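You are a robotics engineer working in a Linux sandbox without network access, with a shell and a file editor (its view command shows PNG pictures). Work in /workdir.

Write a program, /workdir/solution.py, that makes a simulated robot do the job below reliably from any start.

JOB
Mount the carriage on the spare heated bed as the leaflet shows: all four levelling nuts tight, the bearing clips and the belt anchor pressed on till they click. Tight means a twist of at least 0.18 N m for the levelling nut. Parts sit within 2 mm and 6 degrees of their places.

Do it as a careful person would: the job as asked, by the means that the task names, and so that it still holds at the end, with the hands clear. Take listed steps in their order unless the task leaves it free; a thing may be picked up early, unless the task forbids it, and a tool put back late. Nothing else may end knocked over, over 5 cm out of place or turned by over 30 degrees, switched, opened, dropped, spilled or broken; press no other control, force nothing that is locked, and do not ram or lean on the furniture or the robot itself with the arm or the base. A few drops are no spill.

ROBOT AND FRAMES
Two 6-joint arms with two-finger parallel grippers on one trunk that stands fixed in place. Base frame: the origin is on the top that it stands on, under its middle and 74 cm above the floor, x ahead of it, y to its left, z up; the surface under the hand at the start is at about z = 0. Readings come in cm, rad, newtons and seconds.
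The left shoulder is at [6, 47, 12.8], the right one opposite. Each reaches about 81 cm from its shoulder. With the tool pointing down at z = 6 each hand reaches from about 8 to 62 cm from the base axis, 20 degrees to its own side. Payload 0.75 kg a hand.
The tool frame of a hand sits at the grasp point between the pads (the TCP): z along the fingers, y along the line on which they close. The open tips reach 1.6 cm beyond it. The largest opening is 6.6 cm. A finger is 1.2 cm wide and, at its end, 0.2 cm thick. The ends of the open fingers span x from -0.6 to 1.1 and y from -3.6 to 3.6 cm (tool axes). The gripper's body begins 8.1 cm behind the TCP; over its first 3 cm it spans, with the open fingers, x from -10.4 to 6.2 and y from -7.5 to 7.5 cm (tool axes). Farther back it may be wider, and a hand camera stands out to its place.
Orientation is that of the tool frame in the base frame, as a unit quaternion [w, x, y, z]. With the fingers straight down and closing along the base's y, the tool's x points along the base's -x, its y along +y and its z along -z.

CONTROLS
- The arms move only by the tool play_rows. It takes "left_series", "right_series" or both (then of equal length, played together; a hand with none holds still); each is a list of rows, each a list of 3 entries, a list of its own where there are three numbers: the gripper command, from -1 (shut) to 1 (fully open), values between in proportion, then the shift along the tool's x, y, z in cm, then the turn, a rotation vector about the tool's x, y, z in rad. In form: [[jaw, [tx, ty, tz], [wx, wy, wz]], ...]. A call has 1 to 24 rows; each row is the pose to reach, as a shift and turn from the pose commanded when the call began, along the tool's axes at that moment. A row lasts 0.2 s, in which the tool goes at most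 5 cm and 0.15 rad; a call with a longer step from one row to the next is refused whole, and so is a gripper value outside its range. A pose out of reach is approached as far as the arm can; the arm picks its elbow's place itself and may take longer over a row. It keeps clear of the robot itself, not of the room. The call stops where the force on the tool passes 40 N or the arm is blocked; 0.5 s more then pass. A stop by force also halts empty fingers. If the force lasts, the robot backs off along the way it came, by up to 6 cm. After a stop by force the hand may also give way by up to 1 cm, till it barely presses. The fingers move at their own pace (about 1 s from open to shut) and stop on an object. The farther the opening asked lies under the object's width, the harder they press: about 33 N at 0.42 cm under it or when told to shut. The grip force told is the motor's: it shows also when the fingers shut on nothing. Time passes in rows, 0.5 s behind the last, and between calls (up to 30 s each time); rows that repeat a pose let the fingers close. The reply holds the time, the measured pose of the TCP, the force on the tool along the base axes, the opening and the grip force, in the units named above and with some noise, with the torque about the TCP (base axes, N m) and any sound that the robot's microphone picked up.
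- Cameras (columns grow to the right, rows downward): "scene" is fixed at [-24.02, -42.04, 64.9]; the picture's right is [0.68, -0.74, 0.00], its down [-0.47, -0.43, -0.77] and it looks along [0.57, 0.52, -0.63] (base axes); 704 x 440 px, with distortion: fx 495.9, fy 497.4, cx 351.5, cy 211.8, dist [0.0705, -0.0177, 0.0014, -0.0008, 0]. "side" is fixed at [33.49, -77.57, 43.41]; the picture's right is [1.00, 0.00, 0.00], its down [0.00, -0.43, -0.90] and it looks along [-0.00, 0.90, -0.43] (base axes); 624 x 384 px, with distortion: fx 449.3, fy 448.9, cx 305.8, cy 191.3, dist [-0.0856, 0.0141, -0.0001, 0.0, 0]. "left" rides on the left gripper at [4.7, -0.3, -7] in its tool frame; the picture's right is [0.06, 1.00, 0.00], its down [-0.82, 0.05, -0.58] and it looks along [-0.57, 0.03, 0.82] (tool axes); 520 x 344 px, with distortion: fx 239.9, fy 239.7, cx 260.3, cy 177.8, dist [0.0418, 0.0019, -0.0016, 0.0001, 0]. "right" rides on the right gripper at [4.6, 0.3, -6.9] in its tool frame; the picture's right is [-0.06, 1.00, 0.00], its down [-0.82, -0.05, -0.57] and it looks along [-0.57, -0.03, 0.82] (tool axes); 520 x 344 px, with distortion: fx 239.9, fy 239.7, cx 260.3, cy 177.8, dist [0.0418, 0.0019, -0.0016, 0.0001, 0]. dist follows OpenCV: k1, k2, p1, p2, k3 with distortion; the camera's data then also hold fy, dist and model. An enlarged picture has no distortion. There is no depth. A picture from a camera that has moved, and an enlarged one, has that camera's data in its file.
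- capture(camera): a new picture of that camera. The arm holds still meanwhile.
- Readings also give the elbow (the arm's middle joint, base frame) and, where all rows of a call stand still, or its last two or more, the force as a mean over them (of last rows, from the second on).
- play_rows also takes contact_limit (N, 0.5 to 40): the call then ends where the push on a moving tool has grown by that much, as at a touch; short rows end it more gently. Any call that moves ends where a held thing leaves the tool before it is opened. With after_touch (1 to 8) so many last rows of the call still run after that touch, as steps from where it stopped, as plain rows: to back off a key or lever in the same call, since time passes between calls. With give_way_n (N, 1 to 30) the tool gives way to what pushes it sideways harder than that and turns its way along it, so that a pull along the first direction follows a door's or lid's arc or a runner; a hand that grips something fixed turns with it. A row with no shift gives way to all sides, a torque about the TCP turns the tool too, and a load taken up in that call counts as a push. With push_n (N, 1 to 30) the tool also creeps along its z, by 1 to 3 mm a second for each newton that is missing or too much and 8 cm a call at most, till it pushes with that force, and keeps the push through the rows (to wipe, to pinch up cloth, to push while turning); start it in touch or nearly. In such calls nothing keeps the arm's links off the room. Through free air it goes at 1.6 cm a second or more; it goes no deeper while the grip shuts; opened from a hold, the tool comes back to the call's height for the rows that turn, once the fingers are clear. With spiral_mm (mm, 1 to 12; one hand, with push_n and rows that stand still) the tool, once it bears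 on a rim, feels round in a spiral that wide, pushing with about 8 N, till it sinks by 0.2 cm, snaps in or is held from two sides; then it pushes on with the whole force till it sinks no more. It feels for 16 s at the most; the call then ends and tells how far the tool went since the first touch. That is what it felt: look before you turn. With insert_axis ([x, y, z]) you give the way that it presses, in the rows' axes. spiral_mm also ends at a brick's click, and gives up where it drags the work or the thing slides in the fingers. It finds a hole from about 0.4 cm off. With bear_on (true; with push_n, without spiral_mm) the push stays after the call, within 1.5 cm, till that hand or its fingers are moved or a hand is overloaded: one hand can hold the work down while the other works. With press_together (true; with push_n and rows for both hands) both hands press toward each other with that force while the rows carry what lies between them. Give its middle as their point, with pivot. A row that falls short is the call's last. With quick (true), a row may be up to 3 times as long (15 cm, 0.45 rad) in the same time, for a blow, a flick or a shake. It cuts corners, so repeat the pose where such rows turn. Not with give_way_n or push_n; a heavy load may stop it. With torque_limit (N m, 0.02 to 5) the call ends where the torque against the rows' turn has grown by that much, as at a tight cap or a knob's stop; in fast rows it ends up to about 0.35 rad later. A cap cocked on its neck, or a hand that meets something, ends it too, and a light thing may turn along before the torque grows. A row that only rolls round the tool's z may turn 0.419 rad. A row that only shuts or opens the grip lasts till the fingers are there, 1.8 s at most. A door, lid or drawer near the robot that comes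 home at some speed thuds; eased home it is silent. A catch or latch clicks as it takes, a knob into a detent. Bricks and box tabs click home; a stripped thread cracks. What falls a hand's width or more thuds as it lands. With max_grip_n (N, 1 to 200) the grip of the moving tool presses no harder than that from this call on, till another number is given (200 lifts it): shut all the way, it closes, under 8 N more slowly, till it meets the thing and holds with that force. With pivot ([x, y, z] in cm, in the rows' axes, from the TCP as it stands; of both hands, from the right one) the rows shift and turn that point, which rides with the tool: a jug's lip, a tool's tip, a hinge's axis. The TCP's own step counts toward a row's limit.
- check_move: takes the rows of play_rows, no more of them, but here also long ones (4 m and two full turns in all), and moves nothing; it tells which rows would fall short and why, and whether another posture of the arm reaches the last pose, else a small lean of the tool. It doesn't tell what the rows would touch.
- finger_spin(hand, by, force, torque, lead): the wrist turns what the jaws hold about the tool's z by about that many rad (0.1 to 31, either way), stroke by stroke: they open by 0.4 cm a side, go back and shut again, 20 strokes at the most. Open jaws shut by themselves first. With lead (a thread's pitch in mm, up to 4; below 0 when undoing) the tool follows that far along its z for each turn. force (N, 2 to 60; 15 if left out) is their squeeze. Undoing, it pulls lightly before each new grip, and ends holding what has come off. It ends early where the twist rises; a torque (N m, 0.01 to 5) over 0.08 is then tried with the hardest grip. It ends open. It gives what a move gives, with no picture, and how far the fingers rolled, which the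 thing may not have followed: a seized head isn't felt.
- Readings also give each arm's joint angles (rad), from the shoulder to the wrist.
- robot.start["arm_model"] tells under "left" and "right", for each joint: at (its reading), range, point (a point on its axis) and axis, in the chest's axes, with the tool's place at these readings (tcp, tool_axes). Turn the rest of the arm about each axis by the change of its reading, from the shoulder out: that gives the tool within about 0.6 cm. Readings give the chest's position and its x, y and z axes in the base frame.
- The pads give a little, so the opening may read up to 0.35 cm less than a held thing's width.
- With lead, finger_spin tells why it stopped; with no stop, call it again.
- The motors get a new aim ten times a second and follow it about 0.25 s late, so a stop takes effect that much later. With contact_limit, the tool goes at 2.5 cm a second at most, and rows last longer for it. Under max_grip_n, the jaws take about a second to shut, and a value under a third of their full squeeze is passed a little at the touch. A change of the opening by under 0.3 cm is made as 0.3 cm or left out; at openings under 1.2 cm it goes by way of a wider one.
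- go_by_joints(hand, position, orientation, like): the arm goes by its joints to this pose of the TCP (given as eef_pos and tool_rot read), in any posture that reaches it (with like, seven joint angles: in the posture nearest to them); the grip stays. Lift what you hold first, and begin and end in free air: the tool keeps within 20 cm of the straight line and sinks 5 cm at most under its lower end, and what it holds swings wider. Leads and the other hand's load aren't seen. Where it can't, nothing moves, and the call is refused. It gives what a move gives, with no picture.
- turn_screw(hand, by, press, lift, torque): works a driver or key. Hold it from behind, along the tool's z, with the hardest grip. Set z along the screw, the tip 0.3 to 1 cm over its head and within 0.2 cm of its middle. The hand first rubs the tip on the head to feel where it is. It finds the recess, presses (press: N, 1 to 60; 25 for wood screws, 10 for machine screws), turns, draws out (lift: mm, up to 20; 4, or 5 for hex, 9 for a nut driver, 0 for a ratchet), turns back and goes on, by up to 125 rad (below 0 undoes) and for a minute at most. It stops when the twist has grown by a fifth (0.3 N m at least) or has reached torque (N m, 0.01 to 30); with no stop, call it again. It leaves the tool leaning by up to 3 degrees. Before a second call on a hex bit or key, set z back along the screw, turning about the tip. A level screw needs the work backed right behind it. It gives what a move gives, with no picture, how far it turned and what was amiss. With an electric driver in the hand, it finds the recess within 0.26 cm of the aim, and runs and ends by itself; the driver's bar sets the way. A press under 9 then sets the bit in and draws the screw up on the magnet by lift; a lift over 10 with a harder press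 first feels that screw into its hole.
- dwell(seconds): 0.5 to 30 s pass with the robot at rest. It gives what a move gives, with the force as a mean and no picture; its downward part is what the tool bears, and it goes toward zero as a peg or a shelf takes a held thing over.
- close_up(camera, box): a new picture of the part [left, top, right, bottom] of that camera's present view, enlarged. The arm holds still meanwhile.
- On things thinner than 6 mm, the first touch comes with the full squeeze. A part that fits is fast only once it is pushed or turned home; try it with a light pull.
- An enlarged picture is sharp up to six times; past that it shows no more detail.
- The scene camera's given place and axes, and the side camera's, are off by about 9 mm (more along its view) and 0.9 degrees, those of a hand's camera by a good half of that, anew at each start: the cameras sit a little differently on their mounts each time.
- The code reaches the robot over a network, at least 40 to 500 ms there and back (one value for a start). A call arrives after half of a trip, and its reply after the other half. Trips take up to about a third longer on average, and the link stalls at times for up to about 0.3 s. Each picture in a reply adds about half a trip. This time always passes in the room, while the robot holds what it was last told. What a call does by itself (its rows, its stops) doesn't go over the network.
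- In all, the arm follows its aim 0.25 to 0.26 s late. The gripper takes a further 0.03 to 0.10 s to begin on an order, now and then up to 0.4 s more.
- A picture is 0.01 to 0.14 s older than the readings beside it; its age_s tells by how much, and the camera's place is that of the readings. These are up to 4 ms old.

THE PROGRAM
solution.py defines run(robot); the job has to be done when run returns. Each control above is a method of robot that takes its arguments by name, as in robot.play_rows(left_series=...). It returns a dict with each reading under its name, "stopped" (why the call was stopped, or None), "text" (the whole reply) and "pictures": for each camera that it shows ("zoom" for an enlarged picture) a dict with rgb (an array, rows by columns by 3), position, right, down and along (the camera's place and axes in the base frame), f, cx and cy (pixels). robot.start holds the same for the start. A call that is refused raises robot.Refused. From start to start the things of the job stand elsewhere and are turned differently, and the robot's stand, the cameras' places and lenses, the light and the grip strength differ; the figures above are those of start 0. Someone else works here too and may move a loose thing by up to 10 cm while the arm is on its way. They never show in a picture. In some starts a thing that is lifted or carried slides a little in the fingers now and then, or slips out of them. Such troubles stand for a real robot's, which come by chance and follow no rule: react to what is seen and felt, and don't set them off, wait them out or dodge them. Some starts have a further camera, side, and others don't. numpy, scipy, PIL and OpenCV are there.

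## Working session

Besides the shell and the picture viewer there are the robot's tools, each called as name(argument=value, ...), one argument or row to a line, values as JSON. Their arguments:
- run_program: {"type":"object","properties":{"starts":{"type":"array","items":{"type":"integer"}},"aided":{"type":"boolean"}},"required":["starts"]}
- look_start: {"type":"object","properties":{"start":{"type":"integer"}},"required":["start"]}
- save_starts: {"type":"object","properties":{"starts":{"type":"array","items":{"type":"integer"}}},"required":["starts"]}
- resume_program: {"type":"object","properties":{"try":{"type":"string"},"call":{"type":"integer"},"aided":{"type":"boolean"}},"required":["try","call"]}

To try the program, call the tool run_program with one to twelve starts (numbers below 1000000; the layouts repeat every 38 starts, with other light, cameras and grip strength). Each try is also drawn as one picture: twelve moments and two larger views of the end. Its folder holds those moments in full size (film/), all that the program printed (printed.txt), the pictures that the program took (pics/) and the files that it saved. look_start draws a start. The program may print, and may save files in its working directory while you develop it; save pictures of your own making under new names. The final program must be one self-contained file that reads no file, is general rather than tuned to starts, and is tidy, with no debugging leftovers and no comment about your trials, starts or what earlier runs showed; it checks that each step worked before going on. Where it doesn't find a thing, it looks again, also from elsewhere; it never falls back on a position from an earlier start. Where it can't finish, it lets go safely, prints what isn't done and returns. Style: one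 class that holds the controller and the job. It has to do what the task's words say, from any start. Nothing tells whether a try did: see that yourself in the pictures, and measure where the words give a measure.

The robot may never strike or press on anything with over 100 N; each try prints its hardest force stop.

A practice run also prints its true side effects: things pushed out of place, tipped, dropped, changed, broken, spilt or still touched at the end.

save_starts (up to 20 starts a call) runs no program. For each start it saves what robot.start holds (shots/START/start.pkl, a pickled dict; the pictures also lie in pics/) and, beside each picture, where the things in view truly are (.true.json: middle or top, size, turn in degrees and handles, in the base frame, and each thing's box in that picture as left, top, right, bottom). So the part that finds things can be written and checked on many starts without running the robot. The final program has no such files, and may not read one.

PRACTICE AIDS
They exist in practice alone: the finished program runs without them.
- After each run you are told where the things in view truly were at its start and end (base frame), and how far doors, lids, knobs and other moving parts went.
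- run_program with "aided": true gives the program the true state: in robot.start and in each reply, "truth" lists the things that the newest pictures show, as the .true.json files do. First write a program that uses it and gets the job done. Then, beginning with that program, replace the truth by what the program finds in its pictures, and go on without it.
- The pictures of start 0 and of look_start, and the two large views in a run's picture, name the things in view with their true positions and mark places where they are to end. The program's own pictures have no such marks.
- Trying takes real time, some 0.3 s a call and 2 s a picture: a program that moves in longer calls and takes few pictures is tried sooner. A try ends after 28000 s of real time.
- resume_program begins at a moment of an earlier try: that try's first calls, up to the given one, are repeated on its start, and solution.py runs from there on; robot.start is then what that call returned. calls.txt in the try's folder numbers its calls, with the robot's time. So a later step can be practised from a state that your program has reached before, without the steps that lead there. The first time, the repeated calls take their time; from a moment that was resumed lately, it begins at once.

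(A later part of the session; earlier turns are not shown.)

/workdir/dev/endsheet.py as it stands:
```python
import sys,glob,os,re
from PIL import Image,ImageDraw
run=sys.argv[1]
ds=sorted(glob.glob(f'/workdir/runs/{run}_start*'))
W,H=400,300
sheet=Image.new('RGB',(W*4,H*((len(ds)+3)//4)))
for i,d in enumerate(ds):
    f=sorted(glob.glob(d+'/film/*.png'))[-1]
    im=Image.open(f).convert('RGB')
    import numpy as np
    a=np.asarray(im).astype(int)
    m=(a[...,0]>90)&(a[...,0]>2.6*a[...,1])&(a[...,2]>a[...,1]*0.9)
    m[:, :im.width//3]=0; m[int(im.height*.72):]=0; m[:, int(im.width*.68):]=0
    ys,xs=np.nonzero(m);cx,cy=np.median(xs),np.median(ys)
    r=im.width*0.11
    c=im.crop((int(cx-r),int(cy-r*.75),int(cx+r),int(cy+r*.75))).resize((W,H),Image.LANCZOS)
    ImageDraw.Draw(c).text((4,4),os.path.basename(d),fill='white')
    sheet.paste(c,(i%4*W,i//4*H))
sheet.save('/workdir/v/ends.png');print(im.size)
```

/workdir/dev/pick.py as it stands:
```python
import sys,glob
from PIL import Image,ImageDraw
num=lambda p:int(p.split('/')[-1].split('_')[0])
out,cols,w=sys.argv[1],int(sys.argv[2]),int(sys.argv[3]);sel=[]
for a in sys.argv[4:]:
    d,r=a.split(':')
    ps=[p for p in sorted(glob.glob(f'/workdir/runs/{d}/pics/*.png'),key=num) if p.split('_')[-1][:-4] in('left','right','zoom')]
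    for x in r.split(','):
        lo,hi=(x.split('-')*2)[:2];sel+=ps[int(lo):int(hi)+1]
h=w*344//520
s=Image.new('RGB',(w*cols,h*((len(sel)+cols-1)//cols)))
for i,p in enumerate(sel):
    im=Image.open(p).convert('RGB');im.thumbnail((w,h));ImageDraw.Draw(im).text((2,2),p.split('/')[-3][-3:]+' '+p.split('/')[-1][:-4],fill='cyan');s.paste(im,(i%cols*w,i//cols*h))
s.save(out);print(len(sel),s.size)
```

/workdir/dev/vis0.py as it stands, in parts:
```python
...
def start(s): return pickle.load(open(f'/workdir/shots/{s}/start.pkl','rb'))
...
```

run_program(
  starts=[338,339,340,341,342,343,344,345,346,347,348,349],
)

```text
start 338: the program ran to its end; ended at 4566 s after 2536 calls; force stops 0; side effects: none; picture: runs/064_start338/film.png
truly, at the start (base frame, cm): bed carriage middle [27.7, 36.7, 1.6], turned 157.0 degrees; silicone spacer middle [16.4, -2.2, 0.9], turned -54.0 degrees; linear bearing middle [52.4, 11.4, 0.7], turned -38.0 degrees; silicone spacer middle [41.7, -7.6, 0.9], turned 22.0 degrees; linear bearing middle [50.7, -10.0, 0.7], turned 63.0 degrees; silicone spacer middle [14.3, -15.6, 0.9], turned 31.0 degrees; linear bearing middle [44.9, -21.1, 0.7], turned 6.0 degrees; silicone spacer middle [49.0, -28.8, 0.9], turned 106.0 degrees; linear bearing middle [23.5, -7.9, 0.7], turned -44.0 degrees; levelling nut middle [12.9, -23.7, 0.5], turned 169.0 degrees; levelling nut middle [50.0, 4.8, 0.5], turned -48.0 degrees; levelling nut middle [52.1, -18.5, 0.5], turned -157.0 degrees; levelling nut middle [50.0, -4.4, 0.5], turned 175.0 degrees; bearing clip middle [16.7, 10.4, 1.0], turned -17.0 degrees; bearing clip middle [48.2, 17.0, 1.0], turned -161.0 degrees; bearing clip middle [28.4, -20.4, 1.0], turned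 -135.0 degrees
truly, at the end (base frame, cm): bed carriage middle [34.7, 8.1, 3.5], turned 90.0 degrees; silicone spacer middle [42.2, 18.1, 2.0], turned -146.0 degrees; linear bearing middle [38.0, 3.0, 4.0], turned -90.0 degrees; silicone spacer middle [27.3, 18.1, 2.0], turned 49.0 degrees; linear bearing middle [31.2, 2.9, 4.0], turned 90.0 degrees; silicone spacer middle [42.2, -1.9, 2.0], turned 51.0 degrees; linear bearing middle [38.0, 13.4, 4.0], turned 90.0 degrees; silicone spacer middle [27.3, -2.0, 2.0], turned 126.0 degrees; linear bearing middle [31.3, 13.4, 4.0], turned -90.0 degrees; levelling nut middle [42.3, -1.9, 3.8], turned 107.0 degrees; levelling nut middle [42.2, 18.1, 3.8], turned -175.0 degrees; levelling nut middle [27.2, 18.1, 3.8], turned -105.0 degrees; levelling nut middle [27.3, -1.9, 3.8], turned 161.0 degrees; bearing clip middle [31.3, 2.9, 4.3], turned 90.0 degrees; bearing clip middle [38.1, 13.3, 4.3], turned 90.0 degrees; bearing clip middle [31.3, 13.3, 4.3], turned -90.0 degrees

start 339: the program ran to its end; ended at 2954 s after 1617 calls; force stops 0; side effects: none; picture: runs/064_start339/film.png
truly, at the start (base frame, cm): bed carriage middle [32.6, 31.8, 1.8], turned 163.0 degrees; silicone spacer middle [44.0, -8.7, 0.9], turned -87.0 degrees; linear bearing middle [54.2, -34.2, 0.7], turned -106.0 degrees; silicone spacer middle [30.7, -10.9, 0.9], turned -121.0 degrees; linear bearing middle [16.5, 11.8, 0.7], turned -120.0 degrees; silicone spacer middle [28.3, -26.8, 0.9], turned -66.0 degrees; linear bearing middle [21.5, -32.4, 0.7], turned -130.0 degrees; silicone spacer middle [40.5, -21.3, 0.9], turned -82.0 degrees; linear bearing middle [61.3, -13.8, 0.7], turned 108.0 degrees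; levelling nut middle [56.9, -22.9, 0.5], turned 162.0 degrees; levelling nut middle [49.6, 8.3, 0.5], turned -63.0 degrees; levelling nut middle [48.7, -31.1, 0.5], turned -40.0 degrees; levelling nut middle [55.4, -16.1, 0.5], turned 47.0 degrees; bearing clip middle [48.2, -15.4, 1.0], turned -2.0 degrees; bearing clip middle [21.3, -3.6, 1.0], turned 70.0 degrees; bearing clip middle [26.3, -10.0, 1.0], turned 166.0 degrees
truly, at the end (base frame, cm): bed carriage middle [34.7, 8.1, 3.5], turned 90.0 degrees; silicone spacer middle [27.2, -2.0, 2.0], turned -67.0 degrees; linear bearing middle [31.3, 2.9, 4.0], turned -90.0 degrees; silicone spacer middle [27.2, 18.0, 2.0], turned -112.0 degrees; linear bearing middle [38.0, 2.9, 4.0], turned 90.0 degrees; silicone spacer middle [42.3, -1.9, 2.0], turned -24.0 degrees; linear bearing middle [31.2, 13.3, 4.0], turned -91.0 degrees; silicone spacer middle [42.2, 18.0, 2.0], turned -52.0 degrees; linear bearing middle [38.0, 13.3, 4.0], turned 90.0 degrees; levelling nut middle [42.2, -2.0, 3.8], turned -170.0 degrees; levelling nut middle [27.2, 18.0, 3.8], turned -130.0 degrees; levelling nut middle [27.2, -2.0, 3.8], turned -21.0 degrees; levelling nut middle [42.2, 18.0, 3.8], turned 22.0 degrees; bearing clip middle [31.3, 2.9, 4.3], turned -90.0 degrees; bearing clip middle [38.1, 2.9, 4.3], turned -90.0 degrees; bearing clip middle [31.3, 13.3, 4.3], turned -90.0 degrees

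start 340: the program ran to its end; ended at 3159 s after 1670 calls; force stops 0; side effects: none; picture: runs/064_start340/film.png
truly, at the start (base frame, cm): bed carriage middle [49.4, 42.8, 1.7], turned -17.0 degrees; silicone spacer middle [32.0, -30.5, 0.9], turned 134.0 degrees; linear bearing middle [17.0, 5.2, 0.7], turned 176.0 degrees; silicone spacer middle [30.3, -24.0, 0.9], turned -73.0 degrees; linear bearing middle [18.8, -16.2, 0.7], turned -176.0 degrees; silicone spacer middle [18.9, -31.2, 0.9], turned -27.0 degrees; linear bearing middle [54.1, -27.4, 0.7], turned -83.0 degrees; silicone spacer middle [20.6, 0.6, 0.9], turned 117.0 degrees; linear bearing middle [27.8, -33.2, 0.7], turned 35.0 degrees; levelling nut middle [50.8, 18.0, 0.5], turned 42.0 degrees; levelling nut middle [29.4, -10.5, 0.5], turned 24.0 degrees; levelling nut middle [43.8, -15.1, 0.5], turned -179.0 degrees; levelling nut middle [51.5, 4.3, 0.5], turned -136.0 degrees; bearing clip middle [48.1, -3.2, 1.0], turned 24.0 degrees; bearing clip middle [41.9, -24.8, 1.0], turned 18.0 degrees; bearing clip middle [14.9, -1.7, 1.0], turned 63.0 degrees
truly, at the end (base frame, cm): bed carriage middle [34.8, 8.1, 3.5], turned -90.0 degrees; silicone spacer middle [42.2, -2.0, 2.0], turned -159.0 degrees; linear bearing middle [38.2, 2.9, 4.0], turned -90.0 degrees; silicone spacer middle [42.2, 18.0, 2.0], turned -98.0 degrees; linear bearing middle [31.3, 2.9, 4.0], turned -91.0 degrees; silicone spacer middle [27.2, -2.0, 2.0], turned -5.0 degrees; linear bearing middle [38.2, 13.3, 4.0], turned -90.0 degrees; silicone spacer middle [27.2, 18.0, 2.0], turned 160.0 degrees; linear bearing middle [31.4, 13.3, 4.0], turned 90.0 degrees; levelling nut middle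 [27.2, 18.0, 3.8], turned 8.0 degrees; levelling nut middle [27.2, -2.0, 3.8], turned -24.0 degrees; levelling nut middle [42.2, -2.0, 3.8], turned -166.0 degrees; levelling nut middle [42.2, 18.0, 3.8], turned 102.0 degrees; bearing clip middle [38.2, 13.3, 4.3], turned -90.0 degrees; bearing clip middle [31.4, 2.9, 4.3], turned -90.0 degrees; bearing clip middle [38.2, 2.9, 4.3], turned -91.0 degrees

start 341: the program ran to its end; ended at 3081 s after 1842 calls; force stops 0; side effects: none; picture: runs/064_start341/film.png
truly, at the start (base frame, cm): bed carriage middle [37.4, 40.5, 1.8], turned 93.0 degrees; silicone spacer middle [19.7, 6.8, 0.9], turned -172.0 degrees; linear bearing middle [46.1, -17.1, 0.7], turned 108.0 degrees; silicone spacer middle [41.1, -15.7, 0.9], turned 49.0 degrees; linear bearing middle [30.6, -7.5, 0.7], turned 73.0 degrees; silicone spacer middle [9.2, -6.4, 0.9], turned 22.0 degrees; linear bearing middle [19.6, 14.6, 0.7], turned -55.0 degrees; silicone spacer middle [16.5, -15.1, 0.9], turned -149.0 degrees; linear bearing middle [47.8, 1.1, 0.7], turned -111.0 degrees; levelling nut middle [54.2, -11.2, 0.5], turned -68.0 degrees; levelling nut middle [19.9, -3.0, 0.5], turned -120.0 degrees; levelling nut middle [48.7, 7.3, 0.5], turned 43.0 degrees; levelling nut middle [51.5, -24.4, 0.5], turned 71.0 degrees; bearing clip middle [54.0, -18.2, 1.0], turned 124.0 degrees; bearing clip middle [43.0, -22.5, 1.0], turned 131.0 degrees; bearing clip middle [60.8, -25.4, 1.0], turned 177.0 degrees
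truly, at the end (base frame, cm): bed carriage middle [34.7, 8.1, 3.5], turned 90.0 degrees; silicone spacer middle [42.3, -1.9, 2.0], turned -157.0 degrees; linear bearing middle [31.2, 2.9, 4.0], turned 90.0 degrees; silicone spacer middle [42.2, 18.1, 2.0], turned 37.0 degrees; linear bearing middle [31.3, 13.4, 4.0], turned 90.0 degrees; silicone spacer middle [27.2, 18.0, 2.0], turned 5.0 degrees; linear bearing middle [38.1, 2.9, 4.0], turned 90.0 degrees; silicone spacer middle [27.2, -2.0, 2.0], turned -154.0 degrees; linear bearing middle [38.1, 13.4, 4.0], turned -90.0 degrees; levelling nut middle [42.2, 18.1, 3.8], turned 37.0 degrees; levelling nut middle [42.2, -1.9, 3.8], turned -147.0 degrees; levelling nut middle [27.2, 18.1, 3.8], turned -63.0 degrees; levelling nut middle [27.2, -1.9, 3.8], turned 72.0 degrees; bearing clip middle [31.3, 2.9, 4.3], turned 90.0 degrees; bearing clip middle [38.1, 2.9, 4.3], turned 90.0 degrees; bearing clip middle [38.1, 13.3, 4.3], turned 89.0 degrees

start 342: the program ran to its end; ended at 3084 s after 1551 calls; force stops 0; side effects: none; picture: runs/064_start342/film.png
truly, at the start (base frame, cm): bed carriage middle [35.9, 36.7, 1.9], turned 180.0 degrees; silicone spacer middle [19.2, -1.1, 0.9], turned 89.0 degrees; linear bearing middle [22.8, -21.1, 0.7], turned 86.0 degrees; silicone spacer middle [45.9, -17.6, 0.9], turned 175.0 degrees; linear bearing middle [41.6, -12.2, 0.7], turned 26.0 degrees; silicone spacer middle [8.8, -14.0, 0.9], turned -115.0 degrees; linear bearing middle [48.3, 18.5, 0.7], turned -29.0 degrees; silicone spacer middle [23.2, -14.0, 0.9], turned -141.0 degrees; linear bearing middle [55.9, -11.7, 0.7], turned 67.0 degrees; levelling nut middle [48.4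, 0.2, 0.5], turned -101.0 degrees; levelling nut middle [21.1, -31.1, 0.5], turned 8.0 degrees; levelling nut middle [54.4, -17.6, 0.5], turned 127.0 degrees; levelling nut middle [46.4, -23.8, 0.5], turned -53.0 degrees; bearing clip middle [17.3, 3.2, 1.0], turned -65.0 degrees; bearing clip middle [22.3, -7.3, 1.0], turned -76.0 degrees; bearing clip middle [19.1, -16.5, 1.0], turned -76.0 degrees
truly, at the end (base frame, cm): bed carriage middle [34.7, 8.1, 3.5], turned 90.0 degrees; silicone spacer middle [27.3, 18.1, 2.0], turned 97.0 degrees; linear bearing middle [31.2, 2.9, 4.0], turned 90.0 degrees; silicone spacer middle [27.2, -1.9, 2.0], turned -178.0 degrees; linear bearing middle [38.0, 2.9, 4.0], turned 90.0 degrees; silicone spacer middle [42.3, -2.0, 2.0], turned -114.0 degrees; linear bearing middle [31.2, 13.4, 4.0], turned -90.0 degrees; silicone spacer middle [42.2, 18.1, 2.0], turned 172.0 degrees; linear bearing middle [38.0, 13.4, 4.0], turned 90.0 degrees; levelling nut middle [27.2, 18.1, 3.8], turned 79.0 degrees; levelling nut middle [27.2, -1.9, 3.8], turned -17.0 degrees; levelling nut middle [42.2, 18.1, 3.8], turned 116.0 degrees; levelling nut middle [42.2, -1.9, 3.8], turned -28.0 degrees; bearing clip middle [38.1, 2.9, 4.3], turned -90.0 degrees; bearing clip middle [38.1, 13.3, 4.3], turned 90.0 degrees; bearing clip middle [31.3, 2.9, 4.3], turned -90.0 degrees

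start 343: the program ran to its end; ended at 2391 s after 1505 calls; force stops 0; side effects: none; picture: runs/064_start343/film.png
truly, at the start (base frame, cm): bed carriage middle [41.1, 37.9, 1.3], turned 92.0 degrees; silicone spacer middle [42.6, -1.7, 0.9], turned 0.0 degrees; linear bearing middle [37.9, -8.1, 0.7], turned -169.0 degrees; silicone spacer middle [39.9, -15.3, 0.9], turned -25.0 degrees; linear bearing middle [16.4, 11.4, 0.7], turned 78.0 degrees; silicone spacer middle [28.8, -2.1, 0.9], turned 156.0 degrees; linear bearing middle [6.7, -15.5, 0.7], turned -92.0 degrees; silicone spacer middle [33.6, -28.5, 0.9], turned -42.0 degrees; linear bearing middle [39.2, -20.3, 0.7], turned 164.0 degrees; levelling nut middle [8.2, -10.9, 0.5], turned 112.0 degrees; levelling nut middle [10.2, 11.6, 0.5], turned -96.0 degrees; levelling nut middle [22.1, -5.2, 0.5], turned 152.0 degrees; levelling nut middle [42.6, -7.3, 0.5], turned -177.0 degrees; bearing clip middle [52.6, -19.3, 1.0], turned -154.0 degrees; bearing clip middle [46.4, -0.7, 1.0], turned -75.0 degrees; bearing clip middle [27.2, -27.4, 1.0], turned 28.0 degrees
truly, at the end (base frame, cm): bed carriage middle [29.7, 13.2, 3.5], turned 90.0 degrees; silicone spacer middle [22.2, 23.0, 2.0], turned -22.0 degrees; linear bearing middle [26.2, 7.9, 4.0], turned -90.0 degrees; silicone spacer middle [37.2, 23.1, 2.0], turned -51.0 degrees; linear bearing middle [33.1, 7.9, 4.0], turned -90.0 degrees; silicone spacer middle [37.3, 3.1, 2.0], turned -171.0 degrees; linear bearing middle [26.3, 18.4, 4.0], turned -90.0 degrees; silicone spacer middle [22.2, 3.1, 2.0], turned -8.0 degrees; linear bearing middle [33.0, 18.4, 4.1], turned -90.0 degrees; levelling nut middle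 [22.2, 3.1, 3.8], turned 48.0 degrees; levelling nut middle [37.2, 23.1, 3.8], turned -171.0 degrees; levelling nut middle [22.2, 23.1, 3.8], turned 119.0 degrees; levelling nut middle [37.2, 3.1, 3.8], turned -177.0 degrees; bearing clip middle [26.3, 7.9, 4.3], turned -90.0 degrees; bearing clip middle [33.1, 18.4, 4.3], turned -90.0 degrees; bearing clip middle [26.3, 18.3, 4.3], turned 90.0 degrees

start 344: the program ran to its end; ended at 2678 s after 1493 calls; force stops 0; side effects: none; picture: runs/064_start344/film.png
truly, at the start (base frame, cm): bed carriage middle [29.7, 44.5, 1.9], turned 158.0 degrees; silicone spacer middle [30.6, -3.2, 0.9], turned -92.0 degrees; linear bearing middle [25.7, -22.5, 0.7], turned 39.0 degrees; silicone spacer middle [47.1, -8.0, 0.9], turned -166.0 degrees; linear bearing middle [11.9, -27.6, 0.7], turned 15.0 degrees; silicone spacer middle [24.8, -7.8, 0.9], turned -118.0 degrees; linear bearing middle [2.5, -22.3, 0.7], turned -100.0 degrees; silicone spacer middle [25.9, -26.9, 0.9], turned 26.0 degrees; linear bearing middle [42.7, 10.5, 0.7], turned 150.0 degrees; levelling nut middle [40.0, -8.4, 0.5], turned 132.0 degrees; levelling nut middle [31.4, -26.7, 0.5], turned -116.0 degrees; levelling nut middle [47.0, 4.9, 0.5], turned -158.0 degrees; levelling nut middle [41.9, -15.9, 0.5], turned 168.0 degrees; bearing clip middle [36.9, -21.0, 1.0], turned -161.0 degrees; bearing clip middle [9.1, 5.8, 1.0], turned 102.0 degrees; bearing clip middle [15.3, -3.9, 1.0], turned 111.0 degrees
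truly, at the end (base frame, cm): bed carriage middle [29.7, 13.1, 3.5], turned 90.0 degrees; silicone spacer middle [37.3, 3.1, 2.0], turned -82.0 degrees; linear bearing middle [26.2, 7.9, 4.0], turned 90.0 degrees; silicone spacer middle [37.3, 23.0, 2.0], turned 149.0 degrees; linear bearing middle [33.0, 18.4, 4.0], turned 90.0 degrees; silicone spacer middle [22.3, 23.1, 2.0], turned -100.0 degrees; linear bearing middle [26.3, 18.4, 4.0], turned -90.0 degrees; silicone spacer middle [22.3, 3.1, 2.0], turned 38.0 degrees; linear bearing middle [33.0, 8.0, 4.0], turned -90.0 degrees; levelling nut middle [37.2, 3.1, 3.8], turned 132.0 degrees; levelling nut middle [37.2, 23.1, 3.8], turned -166.0 degrees; levelling nut middle [22.2, 23.1, 3.8], turned 136.0 degrees; levelling nut middle [22.2, 3.1, 3.8], turned 151.0 degrees; bearing clip middle [26.3, 7.9, 4.3], turned -90.0 degrees; bearing clip middle [33.1, 18.3, 4.3], turned 90.0 degrees; bearing clip middle [33.1, 7.9, 4.3], turned 90.0 degrees

start 345: the program ran to its end; ended at 2650 s after 1461 calls; force stops 1, the hardest at 40 N; side effects: none; picture: runs/064_start345/film.png
truly, at the start (base frame, cm): bed carriage middle [35.4, 41.1, 1.9], turned 136.0 degrees; silicone spacer middle [50.8, -14.3, 0.9], turned -128.0 degrees; linear bearing middle [18.7, 12.9, 0.7], turned 5.0 degrees; silicone spacer middle [49.9, -35.7, 0.9], turned -125.0 degrees; linear bearing middle [28.6, -13.6, 0.7], turned 18.0 degrees; silicone spacer middle [26.4, -20.2, 0.9], turned 85.0 degrees; linear bearing middle [4.8, -18.8, 0.7], turned 168.0 degrees; silicone spacer middle [24.0, -8.0, 0.9], turned -145.0 degrees; linear bearing middle [14.5, -7.2, 0.7], turned 6.0 degrees; levelling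 nut middle [49.9, 4.7, 0.5], turned 66.0 degrees; levelling nut middle [48.2, 21.2, 0.5], turned -77.0 degrees; levelling nut middle [43.0, -12.8, 0.5], turned -66.0 degrees; levelling nut middle [49.6, -7.4, 0.5], turned 84.0 degrees; bearing clip middle [39.5, -24.7, 1.0], turned -5.0 degrees; bearing clip middle [19.9, -16.8, 1.0], turned -103.0 degrees; bearing clip middle [61.5, -14.3, 1.0], turned -30.0 degrees
truly, at the end (base frame, cm): bed carriage middle [34.7, 8.0, 3.5], turned 90.0 degrees; silicone spacer middle [27.3, -2.0, 2.0], turned -97.0 degrees; linear bearing middle [38.1, 2.8, 4.0], turned 90.0 degrees; linear bearing middle [31.2, 2.9, 4.0], turned 90.0 degrees; silicone spacer middle [42.3, 17.9, 2.0], turned 53.0 degrees; linear bearing middle [38.1, 13.2, 4.0], turned 90.0 degrees; silicone spacer middle [42.3, -2.0, 2.0], turned -111.0 degrees; linear bearing middle [31.3, 13.2, 4.0], turned -90.0 degrees; levelling nut middle [42.2, 17.9, 3.8], turned -40.0 degrees; levelling nut middle [27.2, 18.0, 3.8], turned -134.0 degrees; levelling nut middle [42.2, -2.1, 3.8], turned -79.0 degrees; levelling nut middle [27.2, -2.0, 3.8], turned 85.0 degrees; bearing clip middle [31.3, 13.2, 4.3], turned 90.0 degrees; bearing clip middle [31.3, 2.8, 4.3], turned -90.0 degrees; bearing clip middle [38.1, 13.2, 4.3], turned -91.0 degrees; bearing clip middle [38.1, 2.8, 4.3], turned 90.0 degrees

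start 346: the program ran to its end; ended at 2675 s after 1591 calls; force stops 0; side effects: none; picture: runs/064_start346/film.png
truly, at the start (base frame, cm): bed carriage middle [29.1, 41.7, 1.5], turned 165.0 degrees; silicone spacer middle [13.8, 7.4, 0.9], turned -135.0 degrees; linear bearing middle [27.4, -14.4, 0.7], turned 135.0 degrees; silicone spacer middle [18.9, 6.2, 0.9], turned 130.0 degrees; linear bearing middle [47.2, -7.4, 0.7], turned -159.0 degrees; silicone spacer middle [17.5, -25.8, 0.9], turned -17.0 degrees; linear bearing middle [21.6, -16.8, 0.7], turned -44.0 degrees; silicone spacer middle [46.1, -25.1, 0.9], turned 97.0 degrees; linear bearing middle [52.5, 0.8, 0.7], turned -25.0 degrees; levelling nut middle [44.8, -15.5, 0.5], turned -22.0 degrees; levelling nut middle [17.7, 17.1, 0.5], turned -131.0 degrees; levelling nut middle [6.9, -12.5, 0.5], turned 23.0 degrees; levelling nut middle [51.9, -26.2, 0.5], turned 155.0 degrees; bearing clip middle [64.9, -19.3, 1.0], turned 165.0 degrees; bearing clip middle [48.5, 15.6, 1.0], turned -146.0 degrees; bearing clip middle [25.5, -8.5, 1.0], turned 125.0 degrees
truly, at the end (base frame, cm): bed carriage middle [34.7, 8.1, 3.5], turned 90.0 degrees; silicone spacer middle [27.3, 18.0, 2.0], turned -126.0 degrees; linear bearing middle [38.1, 2.9, 4.0], turned -90.0 degrees; silicone spacer middle [27.3, -2.1, 2.0], turned 127.0 degrees; linear bearing middle [31.2, 2.8, 4.0], turned -90.0 degrees; silicone spacer middle [42.2, 18.0, 2.0], turned -11.0 degrees; linear bearing middle [31.3, 13.3, 4.0], turned -90.0 degrees; silicone spacer middle [42.3, -2.0, 2.0], turned 159.0 degrees; linear bearing middle [38.1, 13.3, 4.0], turned -91.0 degrees; levelling nut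 middle [42.3, 18.0, 3.8], turned -85.0 degrees; levelling nut middle [27.3, 18.0, 3.8], turned -149.0 degrees; levelling nut middle [42.3, -2.0, 3.8], turned -43.0 degrees; levelling nut middle [27.3, -2.0, 3.8], turned 139.0 degrees; bearing clip middle [38.1, 13.2, 4.3], turned -90.0 degrees; bearing clip middle [38.1, 2.8, 4.3], turned 90.0 degrees; bearing clip middle [31.3, 13.3, 4.3], turned 90.0 degrees

start 347: the program ran to its end; ended at 2322 s after 1418 calls; force stops 0; side effects: none; picture: runs/064_start347/film.png
truly, at the start (base frame, cm): bed carriage middle [28.6, 55.1, 1.8], turned 32.0 degrees; silicone spacer middle [25.3, -11.2, 0.9], turned 2.0 degrees; linear bearing middle [20.6, -7.7, 0.7], turned 94.0 degrees; silicone spacer middle [21.3, -2.5, 0.9], turned 163.0 degrees; linear bearing middle [40.8, 2.6, 0.7], turned -171.0 degrees; silicone spacer middle [24.9, -5.2, 0.9], turned -104.0 degrees; linear bearing middle [48.8, -19.2, 0.7], turned 32.0 degrees; silicone spacer middle [38.8, -21.7, 0.9], turned 6.0 degrees; linear bearing middle [8.7, -15.8, 0.7], turned -17.0 degrees; levelling nut middle [61.2, -10.2, 0.5], turned -121.0 degrees; levelling nut middle [41.4, -2.9, 0.5], turned 146.0 degrees; levelling nut middle [11.9, -22.6, 0.5], turned 143.0 degrees; levelling nut middle [44.5, 19.0, 0.5], turned -170.0 degrees; bearing clip middle [17.2, -11.6, 1.0], turned -11.0 degrees; bearing clip middle [35.6, 1.7, 1.0], turned 2.0 degrees; bearing clip middle [11.7, 13.2, 1.0], turned -64.0 degrees
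truly, at the end (base frame, cm): bed carriage middle [29.7, 18.1, 3.5], turned -90.0 degrees; silicone spacer middle [22.3, 8.1, 2.0], turned -4.0 degrees; linear bearing middle [26.3, 23.3, 4.0], turned 90.0 degrees; silicone spacer middle [37.2, 8.1, 2.0], turned -9.0 degrees; linear bearing middle [33.1, 12.9, 4.0], turned -90.0 degrees; silicone spacer middle [22.2, 28.0, 2.0], turned -69.0 degrees; linear bearing middle [26.4, 12.9, 4.0], turned -90.0 degrees; silicone spacer middle [37.3, 28.1, 2.0], turned 38.0 degrees; linear bearing middle [33.1, 23.3, 4.0], turned -91.0 degrees; levelling nut middle [37.2, 28.0, 3.8], turned -137.0 degrees; levelling nut middle [22.2, 28.0, 3.8], turned -76.0 degrees; levelling nut middle [22.2, 8.0, 3.8], turned 99.0 degrees; levelling nut middle [37.2, 8.0, 3.8], turned -52.0 degrees; bearing clip middle [33.1, 23.3, 4.3], turned -90.0 degrees; bearing clip middle [26.3, 23.3, 4.3], turned 90.0 degrees; bearing clip middle [26.3, 12.9, 4.3], turned 90.0 degrees

start 348: the program ran to its end; ended at 2590 s after 1491 calls; force stops 0; side effects: none; picture: runs/064_start348/film.png
truly, at the start (base frame, cm): bed carriage middle [34.2, 38.0, 1.9], turned 124.0 degrees; silicone spacer middle [22.7, 17.6, 0.9], turned 52.0 degrees; linear bearing middle [53.9, -23.7, 0.7], turned 61.0 degrees; silicone spacer middle [23.5, -10.2, 0.9], turned -13.0 degrees; linear bearing middle [49.1, 18.8, 0.7], turned 70.0 degrees; silicone spacer middle [22.9, -14.7, 0.9], turned 71.0 degrees; linear bearing middle [17.8, -6.5, 0.7], turned 21.0 degrees; silicone spacer middle [4.3, -12.5, 0.9], turned 179.0 degrees; linear bearing middle [50.2, -36.9, 0.7], turned -78.0 degrees; levelling nut middle [12.6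, 7.4, 0.5], turned 178.0 degrees; levelling nut middle [43.7, -12.9, 0.5], turned 51.0 degrees; levelling nut middle [50.5, 9.5, 0.5], turned -50.0 degrees; levelling nut middle [50.9, -10.3, 0.5], turned 87.0 degrees; bearing clip middle [42.0, -19.5, 1.0], turned -135.0 degrees; bearing clip middle [48.5, 2.0, 1.0], turned 114.0 degrees; bearing clip middle [48.0, -30.9, 1.0], turned 107.0 degrees
truly, at the end (base frame, cm): bed carriage middle [34.7, 8.1, 3.5], turned 90.0 degrees; silicone spacer middle [27.3, 18.1, 2.0], turned 54.0 degrees; linear bearing middle [38.0, 13.4, 4.0], turned -90.0 degrees; silicone spacer middle [27.2, -2.0, 2.0], turned -7.0 degrees; linear bearing middle [31.3, 13.3, 4.0], turned 90.0 degrees; silicone spacer middle [42.2, -1.9, 2.0], turned 112.0 degrees; linear bearing middle [38.1, 2.9, 4.0], turned -90.0 degrees; silicone spacer middle [42.2, 18.0, 2.0], turned -173.0 degrees; linear bearing middle [31.2, 2.9, 4.0], turned -91.0 degrees; levelling nut middle [27.2, 18.0, 3.8], turned 116.0 degrees; levelling nut middle [42.2, -2.0, 3.8], turned 66.0 degrees; levelling nut middle [42.2, 18.0, 3.8], turned -146.0 degrees; levelling nut middle [27.2, -2.0, 3.8], turned 71.0 degrees; bearing clip middle [31.3, 13.3, 4.3], turned 90.0 degrees; bearing clip middle [38.1, 13.3, 4.3], turned 90.0 degrees; bearing clip middle [38.1, 2.9, 4.3], turned 90.0 degrees

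start 349: the program ran to its end; ended at 3450 s after 2064 calls; force stops 1, the hardest at 40 N; side effects: none; picture: runs/064_start349/film.png
truly, at the start (base frame, cm): bed carriage middle [33.5, 38.0, 1.9], turned -137.0 degrees; silicone spacer middle [30.3, -30.4, 0.9], turned -132.0 degrees; linear bearing middle [20.5, 13.8, 0.7], turned -170.0 degrees; silicone spacer middle [13.3, -31.2, 0.9], turned -85.0 degrees; linear bearing middle [54.1, -33.6, 0.7], turned 63.0 degrees; silicone spacer middle [12.6, 7.0, 0.9], turned 74.0 degrees; linear bearing middle [16.0, -0.1, 0.7], turned 83.0 degrees; silicone spacer middle [46.6, -14.1, 0.9], turned 169.0 degrees; linear bearing middle [27.8, -12.4, 0.7], turned -33.0 degrees; levelling nut middle [48.3, 16.0, 0.5], turned 164.0 degrees; levelling nut middle [57.8, -21.0, 0.5], turned -74.0 degrees; levelling nut middle [50.1, -0.6, 0.5], turned 71.0 degrees; levelling nut middle [43.3, -21.0, 0.5], turned -6.0 degrees; bearing clip middle [42.4, -10.9, 1.0], turned -101.0 degrees; bearing clip middle [21.7, -23.5, 1.0], turned 40.0 degrees; bearing clip middle [51.2, -18.4, 1.0], turned -29.0 degrees
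truly, at the end (base frame, cm): bed carriage middle [34.7, 8.1, 3.5], turned 90.0 degrees; silicone spacer middle [42.2, 18.0, 2.0], turned -143.0 degrees; linear bearing middle [31.3, 13.3, 4.0], turned 89.0 degrees; silicone spacer middle [27.2, -2.0, 2.0], turned -96.0 degrees; linear bearing middle [31.2, 2.9, 4.0], turned 90.0 degrees; silicone spacer middle [27.3, 18.0, 2.0], turned 113.0 degrees; linear bearing middle [38.0, 2.9, 4.0], turned -90.0 degrees; silicone spacer middle [42.2, -1.9, 2.0], turned -140.0 degrees; linear bearing middle [38.1, 13.3, 4.0], turned -90.0 degrees; levelling nut middle [27.3, 18.0, 3.8], turned 88.0 degrees; levelling nut middle [27.2, -2.0, 3.8], turned 58.0 degrees; levelling nut middle [42.3, 18.0, 3.8], turned 176.0 degrees; levelling nut middle [42.2, -2.0, 3.8], turned 6.0 degrees; bearing clip middle [31.3, 2.9, 4.3], turned -90.0 degrees; bearing clip middle [38.1, 13.3, 4.3], turned -90.0 degrees; bearing clip middle [31.3, 13.3, 4.3], turned 90.0 degrees
```

```bash
cd /workdir; cmp solution.py runs/064_start338/solution.py && echo same; wc -c runs/064_*/printed.txt | head -12; python dev/endsheet.py 064; python - <<'E'
import glob,re
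num=lambda p:int(p.split('/')[-1].split('_')[0])
for d in sorted(glob.glob('/workdir/runs/064_start*')):
    ps=sorted(glob.glob(d+'/pics/*.png'),key=num)
    s=''.join({'zoom':'.','left':'L','right':'R'}.get(p.split('_')[-1][:-4],'') for p in ps)
    print(d[-3:],s[32:]);print('    ',[(m.start(),m.group()) for m in re.finditer(r'[LR]{3,}|\.\.[LR]\.\.',s) if m.start()>5])
E
```

```text
same
0 runs/064_start338/printed.txt
0 runs/064_start339/printed.txt
0 runs/064_start340/printed.txt
0 runs/064_start341/printed.txt
0 runs/064_start342/printed.txt
0 runs/064_start343/printed.txt
0 runs/064_start344/printed.txt
0 runs/064_start345/printed.txt
0 runs/064_start346/printed.txt
0 runs/064_start347/printed.txt
0 runs/064_start348/printed.txt
0 runs/064_start349/printed.txt
(640, 400)
338 R..RR.R.R...L..LL....RR......LL..LLLLLLL..RR.R.R.R...................LL................RR...........LLLLLRRRRR..LL............L.LLLL..LL.L.L....LL....RR.R...LLL....LL......LL.L.....LL.L.L.L.....RR.R.LLLLLRRRRRLLLLLRRRRRL.L.L.L.L.L.LLLLLRRRRRR.R.R.R.R.R..LLLLLRRRRRL.L.L.L.L.L.LLLLLRRRRRR.R.R.R.R.R.LLLLLRRRRRL.L.L.L.L.L.LLLLLRRRRRR.R.R.R.R.R..LLLLLRRRRRL.L.L.L.L.L.LLLLLRRRRRR.R.R.R.R.R.LLLLLRRRRRL.L.L.L.L.L.LLLLLRRRRRR.R.R.R.R.R..LLLLLRRRRRL.L.L.L.L.L.LLLLLRRRRRR.R.R.R.R.R...LL.L.....LL.L.
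     [(42, '..L..'), (65, 'LLLLLLL'), (132, 'LLLLLRRRRR'), (160, 'LLLL'), (189, 'LLL'), (231, 'LLLLLRRRRRLLLLLRRRRRL'), (263, 'LLLLLRRRRRR'), (286, 'LLLLLRRRRRL'), (308, 'LLLLLRRRRRR'), (330, 'LLLLLRRRRRL'), (352, 'LLLLLRRRRRR'), (375, 'LLLLLRRRRRL'), (397, 'LLLLLRRRRRR'), (419, 'LLLLLRRRRRL'), (441, 'LLLLLRRRRRR'), (464, 'LLLLLRRRRRL'), (486, 'LLLLLRRRRRR')]
339 ..RR....LL.L.L.L.L....RR......LL..LLLLL..RR..............LL............RR..................LL.............LL......LL.L....RR......LL....LL.....LL...RR.....LL.....LL.
     [(66, 'LLLLL')]
340 RRRR..RR....LL....RR......LL.L..LLLLL..RR.R.R.R.............LL.............RR.R.............LL.............LL......LL.L....RR......LL.L.L.L.L.L.L.L.L.L....LL.....LL...RR.R.....LL.L.L.....LL.
     [(64, 'LLLLL')]
341 ..RR....LL....RR......LL..LLLLL..RR..................LL.L.L.............RR...............LL..............LL.L.L.L.L.L.L.L....LL.L.L.L.L.L.L.L....RR........LL.L.L......LL.....LL...RR.....LL.L.L.L.....LL.
     [(58, 'LLLLL')]
342 R..RR....LL....RR....LL..LLLLL..RR...................LL.............RR..............LL............RR....LL.L....RR......LL.L....LL.....LL.L...RR.LLLLLRRRRR..LL.....LL.
     [(57, 'LLLLL'), (177, 'LLLLLRRRRR')]
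343 ..RR....LL....RR......LL..LLLLL..RR...............LL.L.............RR............LL.............LL......LL....RR......LL.L......LL.L.L.....LL.L.....LL.....LL...LL.
     [(58, 'LLLLL')]
344 ..RR....LL....RR......LL..LLLLL..RR............LL.............RR...............LL............LL......LL....RR.R.R......LL.L....LL.L.....LL.....LL.....LL.L.....LL.
     [(58, 'LLLLL')]
345 R..RR......LL....RR......LL..LLLLL..RR...............LL............RR.............LL............LL....LL....RR......LL......LL.....LL...RR.....LL.....LL.
     [(61, 'LLLLL')]
346 ..RR....LL....RR......LL..LLLLL..RR.R.R.R.R...............LL............RR.R...............LL.............RR......LL....RR.R.R......LL.L.L....LL...LL...RR.....LL.....LL.
     [(58, 'LLLLL')]
347 ..LL.L....LL....RR......LL..LLLLLL..LL.............LL.............RR...............LL............LL....LL......LL.L......LL....LL.L...LL...LL.....LL.....LL.
     [(60, 'LLLLLL')]
348 R..RR...L..LL....RR.R....LL..LLLLL..RR.R.............LL.............RR.............LL.............LL....LL....RR......LL......LL.....LL...RR.....LL.....LL.
     [(38, '..L..'), (61, 'LLLLL')]
349 ..RR.R.R....LL.L....RR......LL..LLLLL..RR.R.................LL..............RR.R.R.R.............LL.............LL....LL.L....RR.R.R.R.R.R.R.R.R.R.R.R.R.R...RR.R......LL......LL.....LL.L.L...RR.R.R.....LL.L.L.L.L.L.L.L.L.L.L.L.L.L.....LL.
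     [(64, 'LLLLL')]
```

View /workdir/v/ends.png

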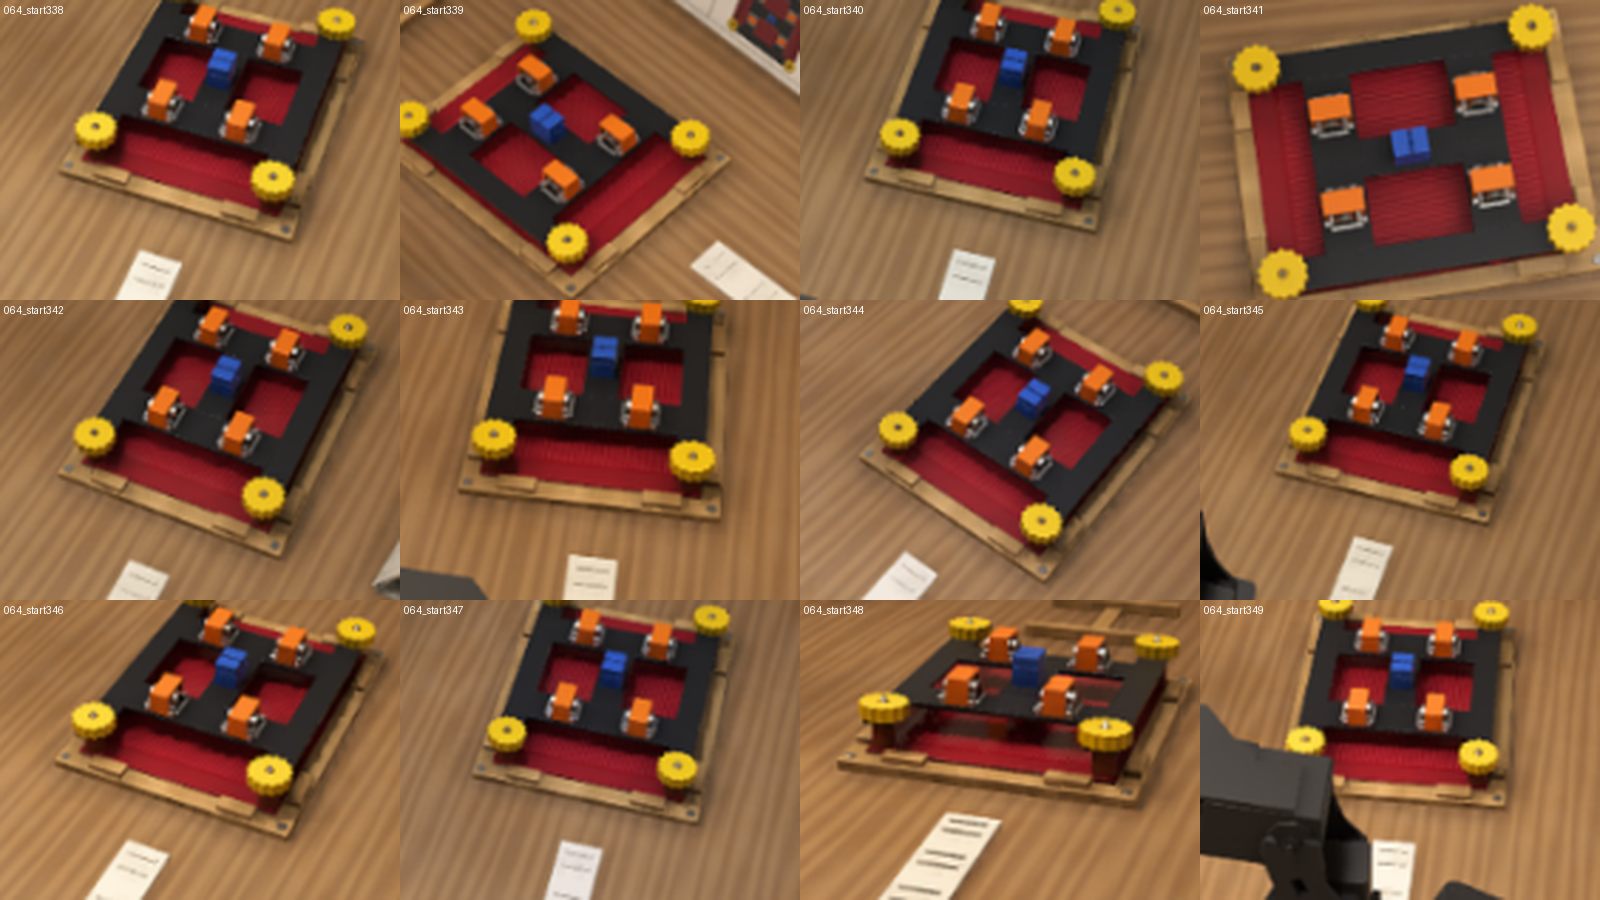

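```bash
cd /workdir; python dev/pick.py v/a.png 7 250 064_start338:40-44,63-72,156-166,186-193,226-231,236-240,284-286,373-375,462-464,502-512; python dev/pick.py v/b.png 7 250 064_start345:39-48 064_start348:35-41 064_start347:58-66 064_start342:172-176,187-190 064_start349:160-163,183-192,240-242,262-266
```

```text
65 (1750, 1650)
57 (1750, 1485)
```

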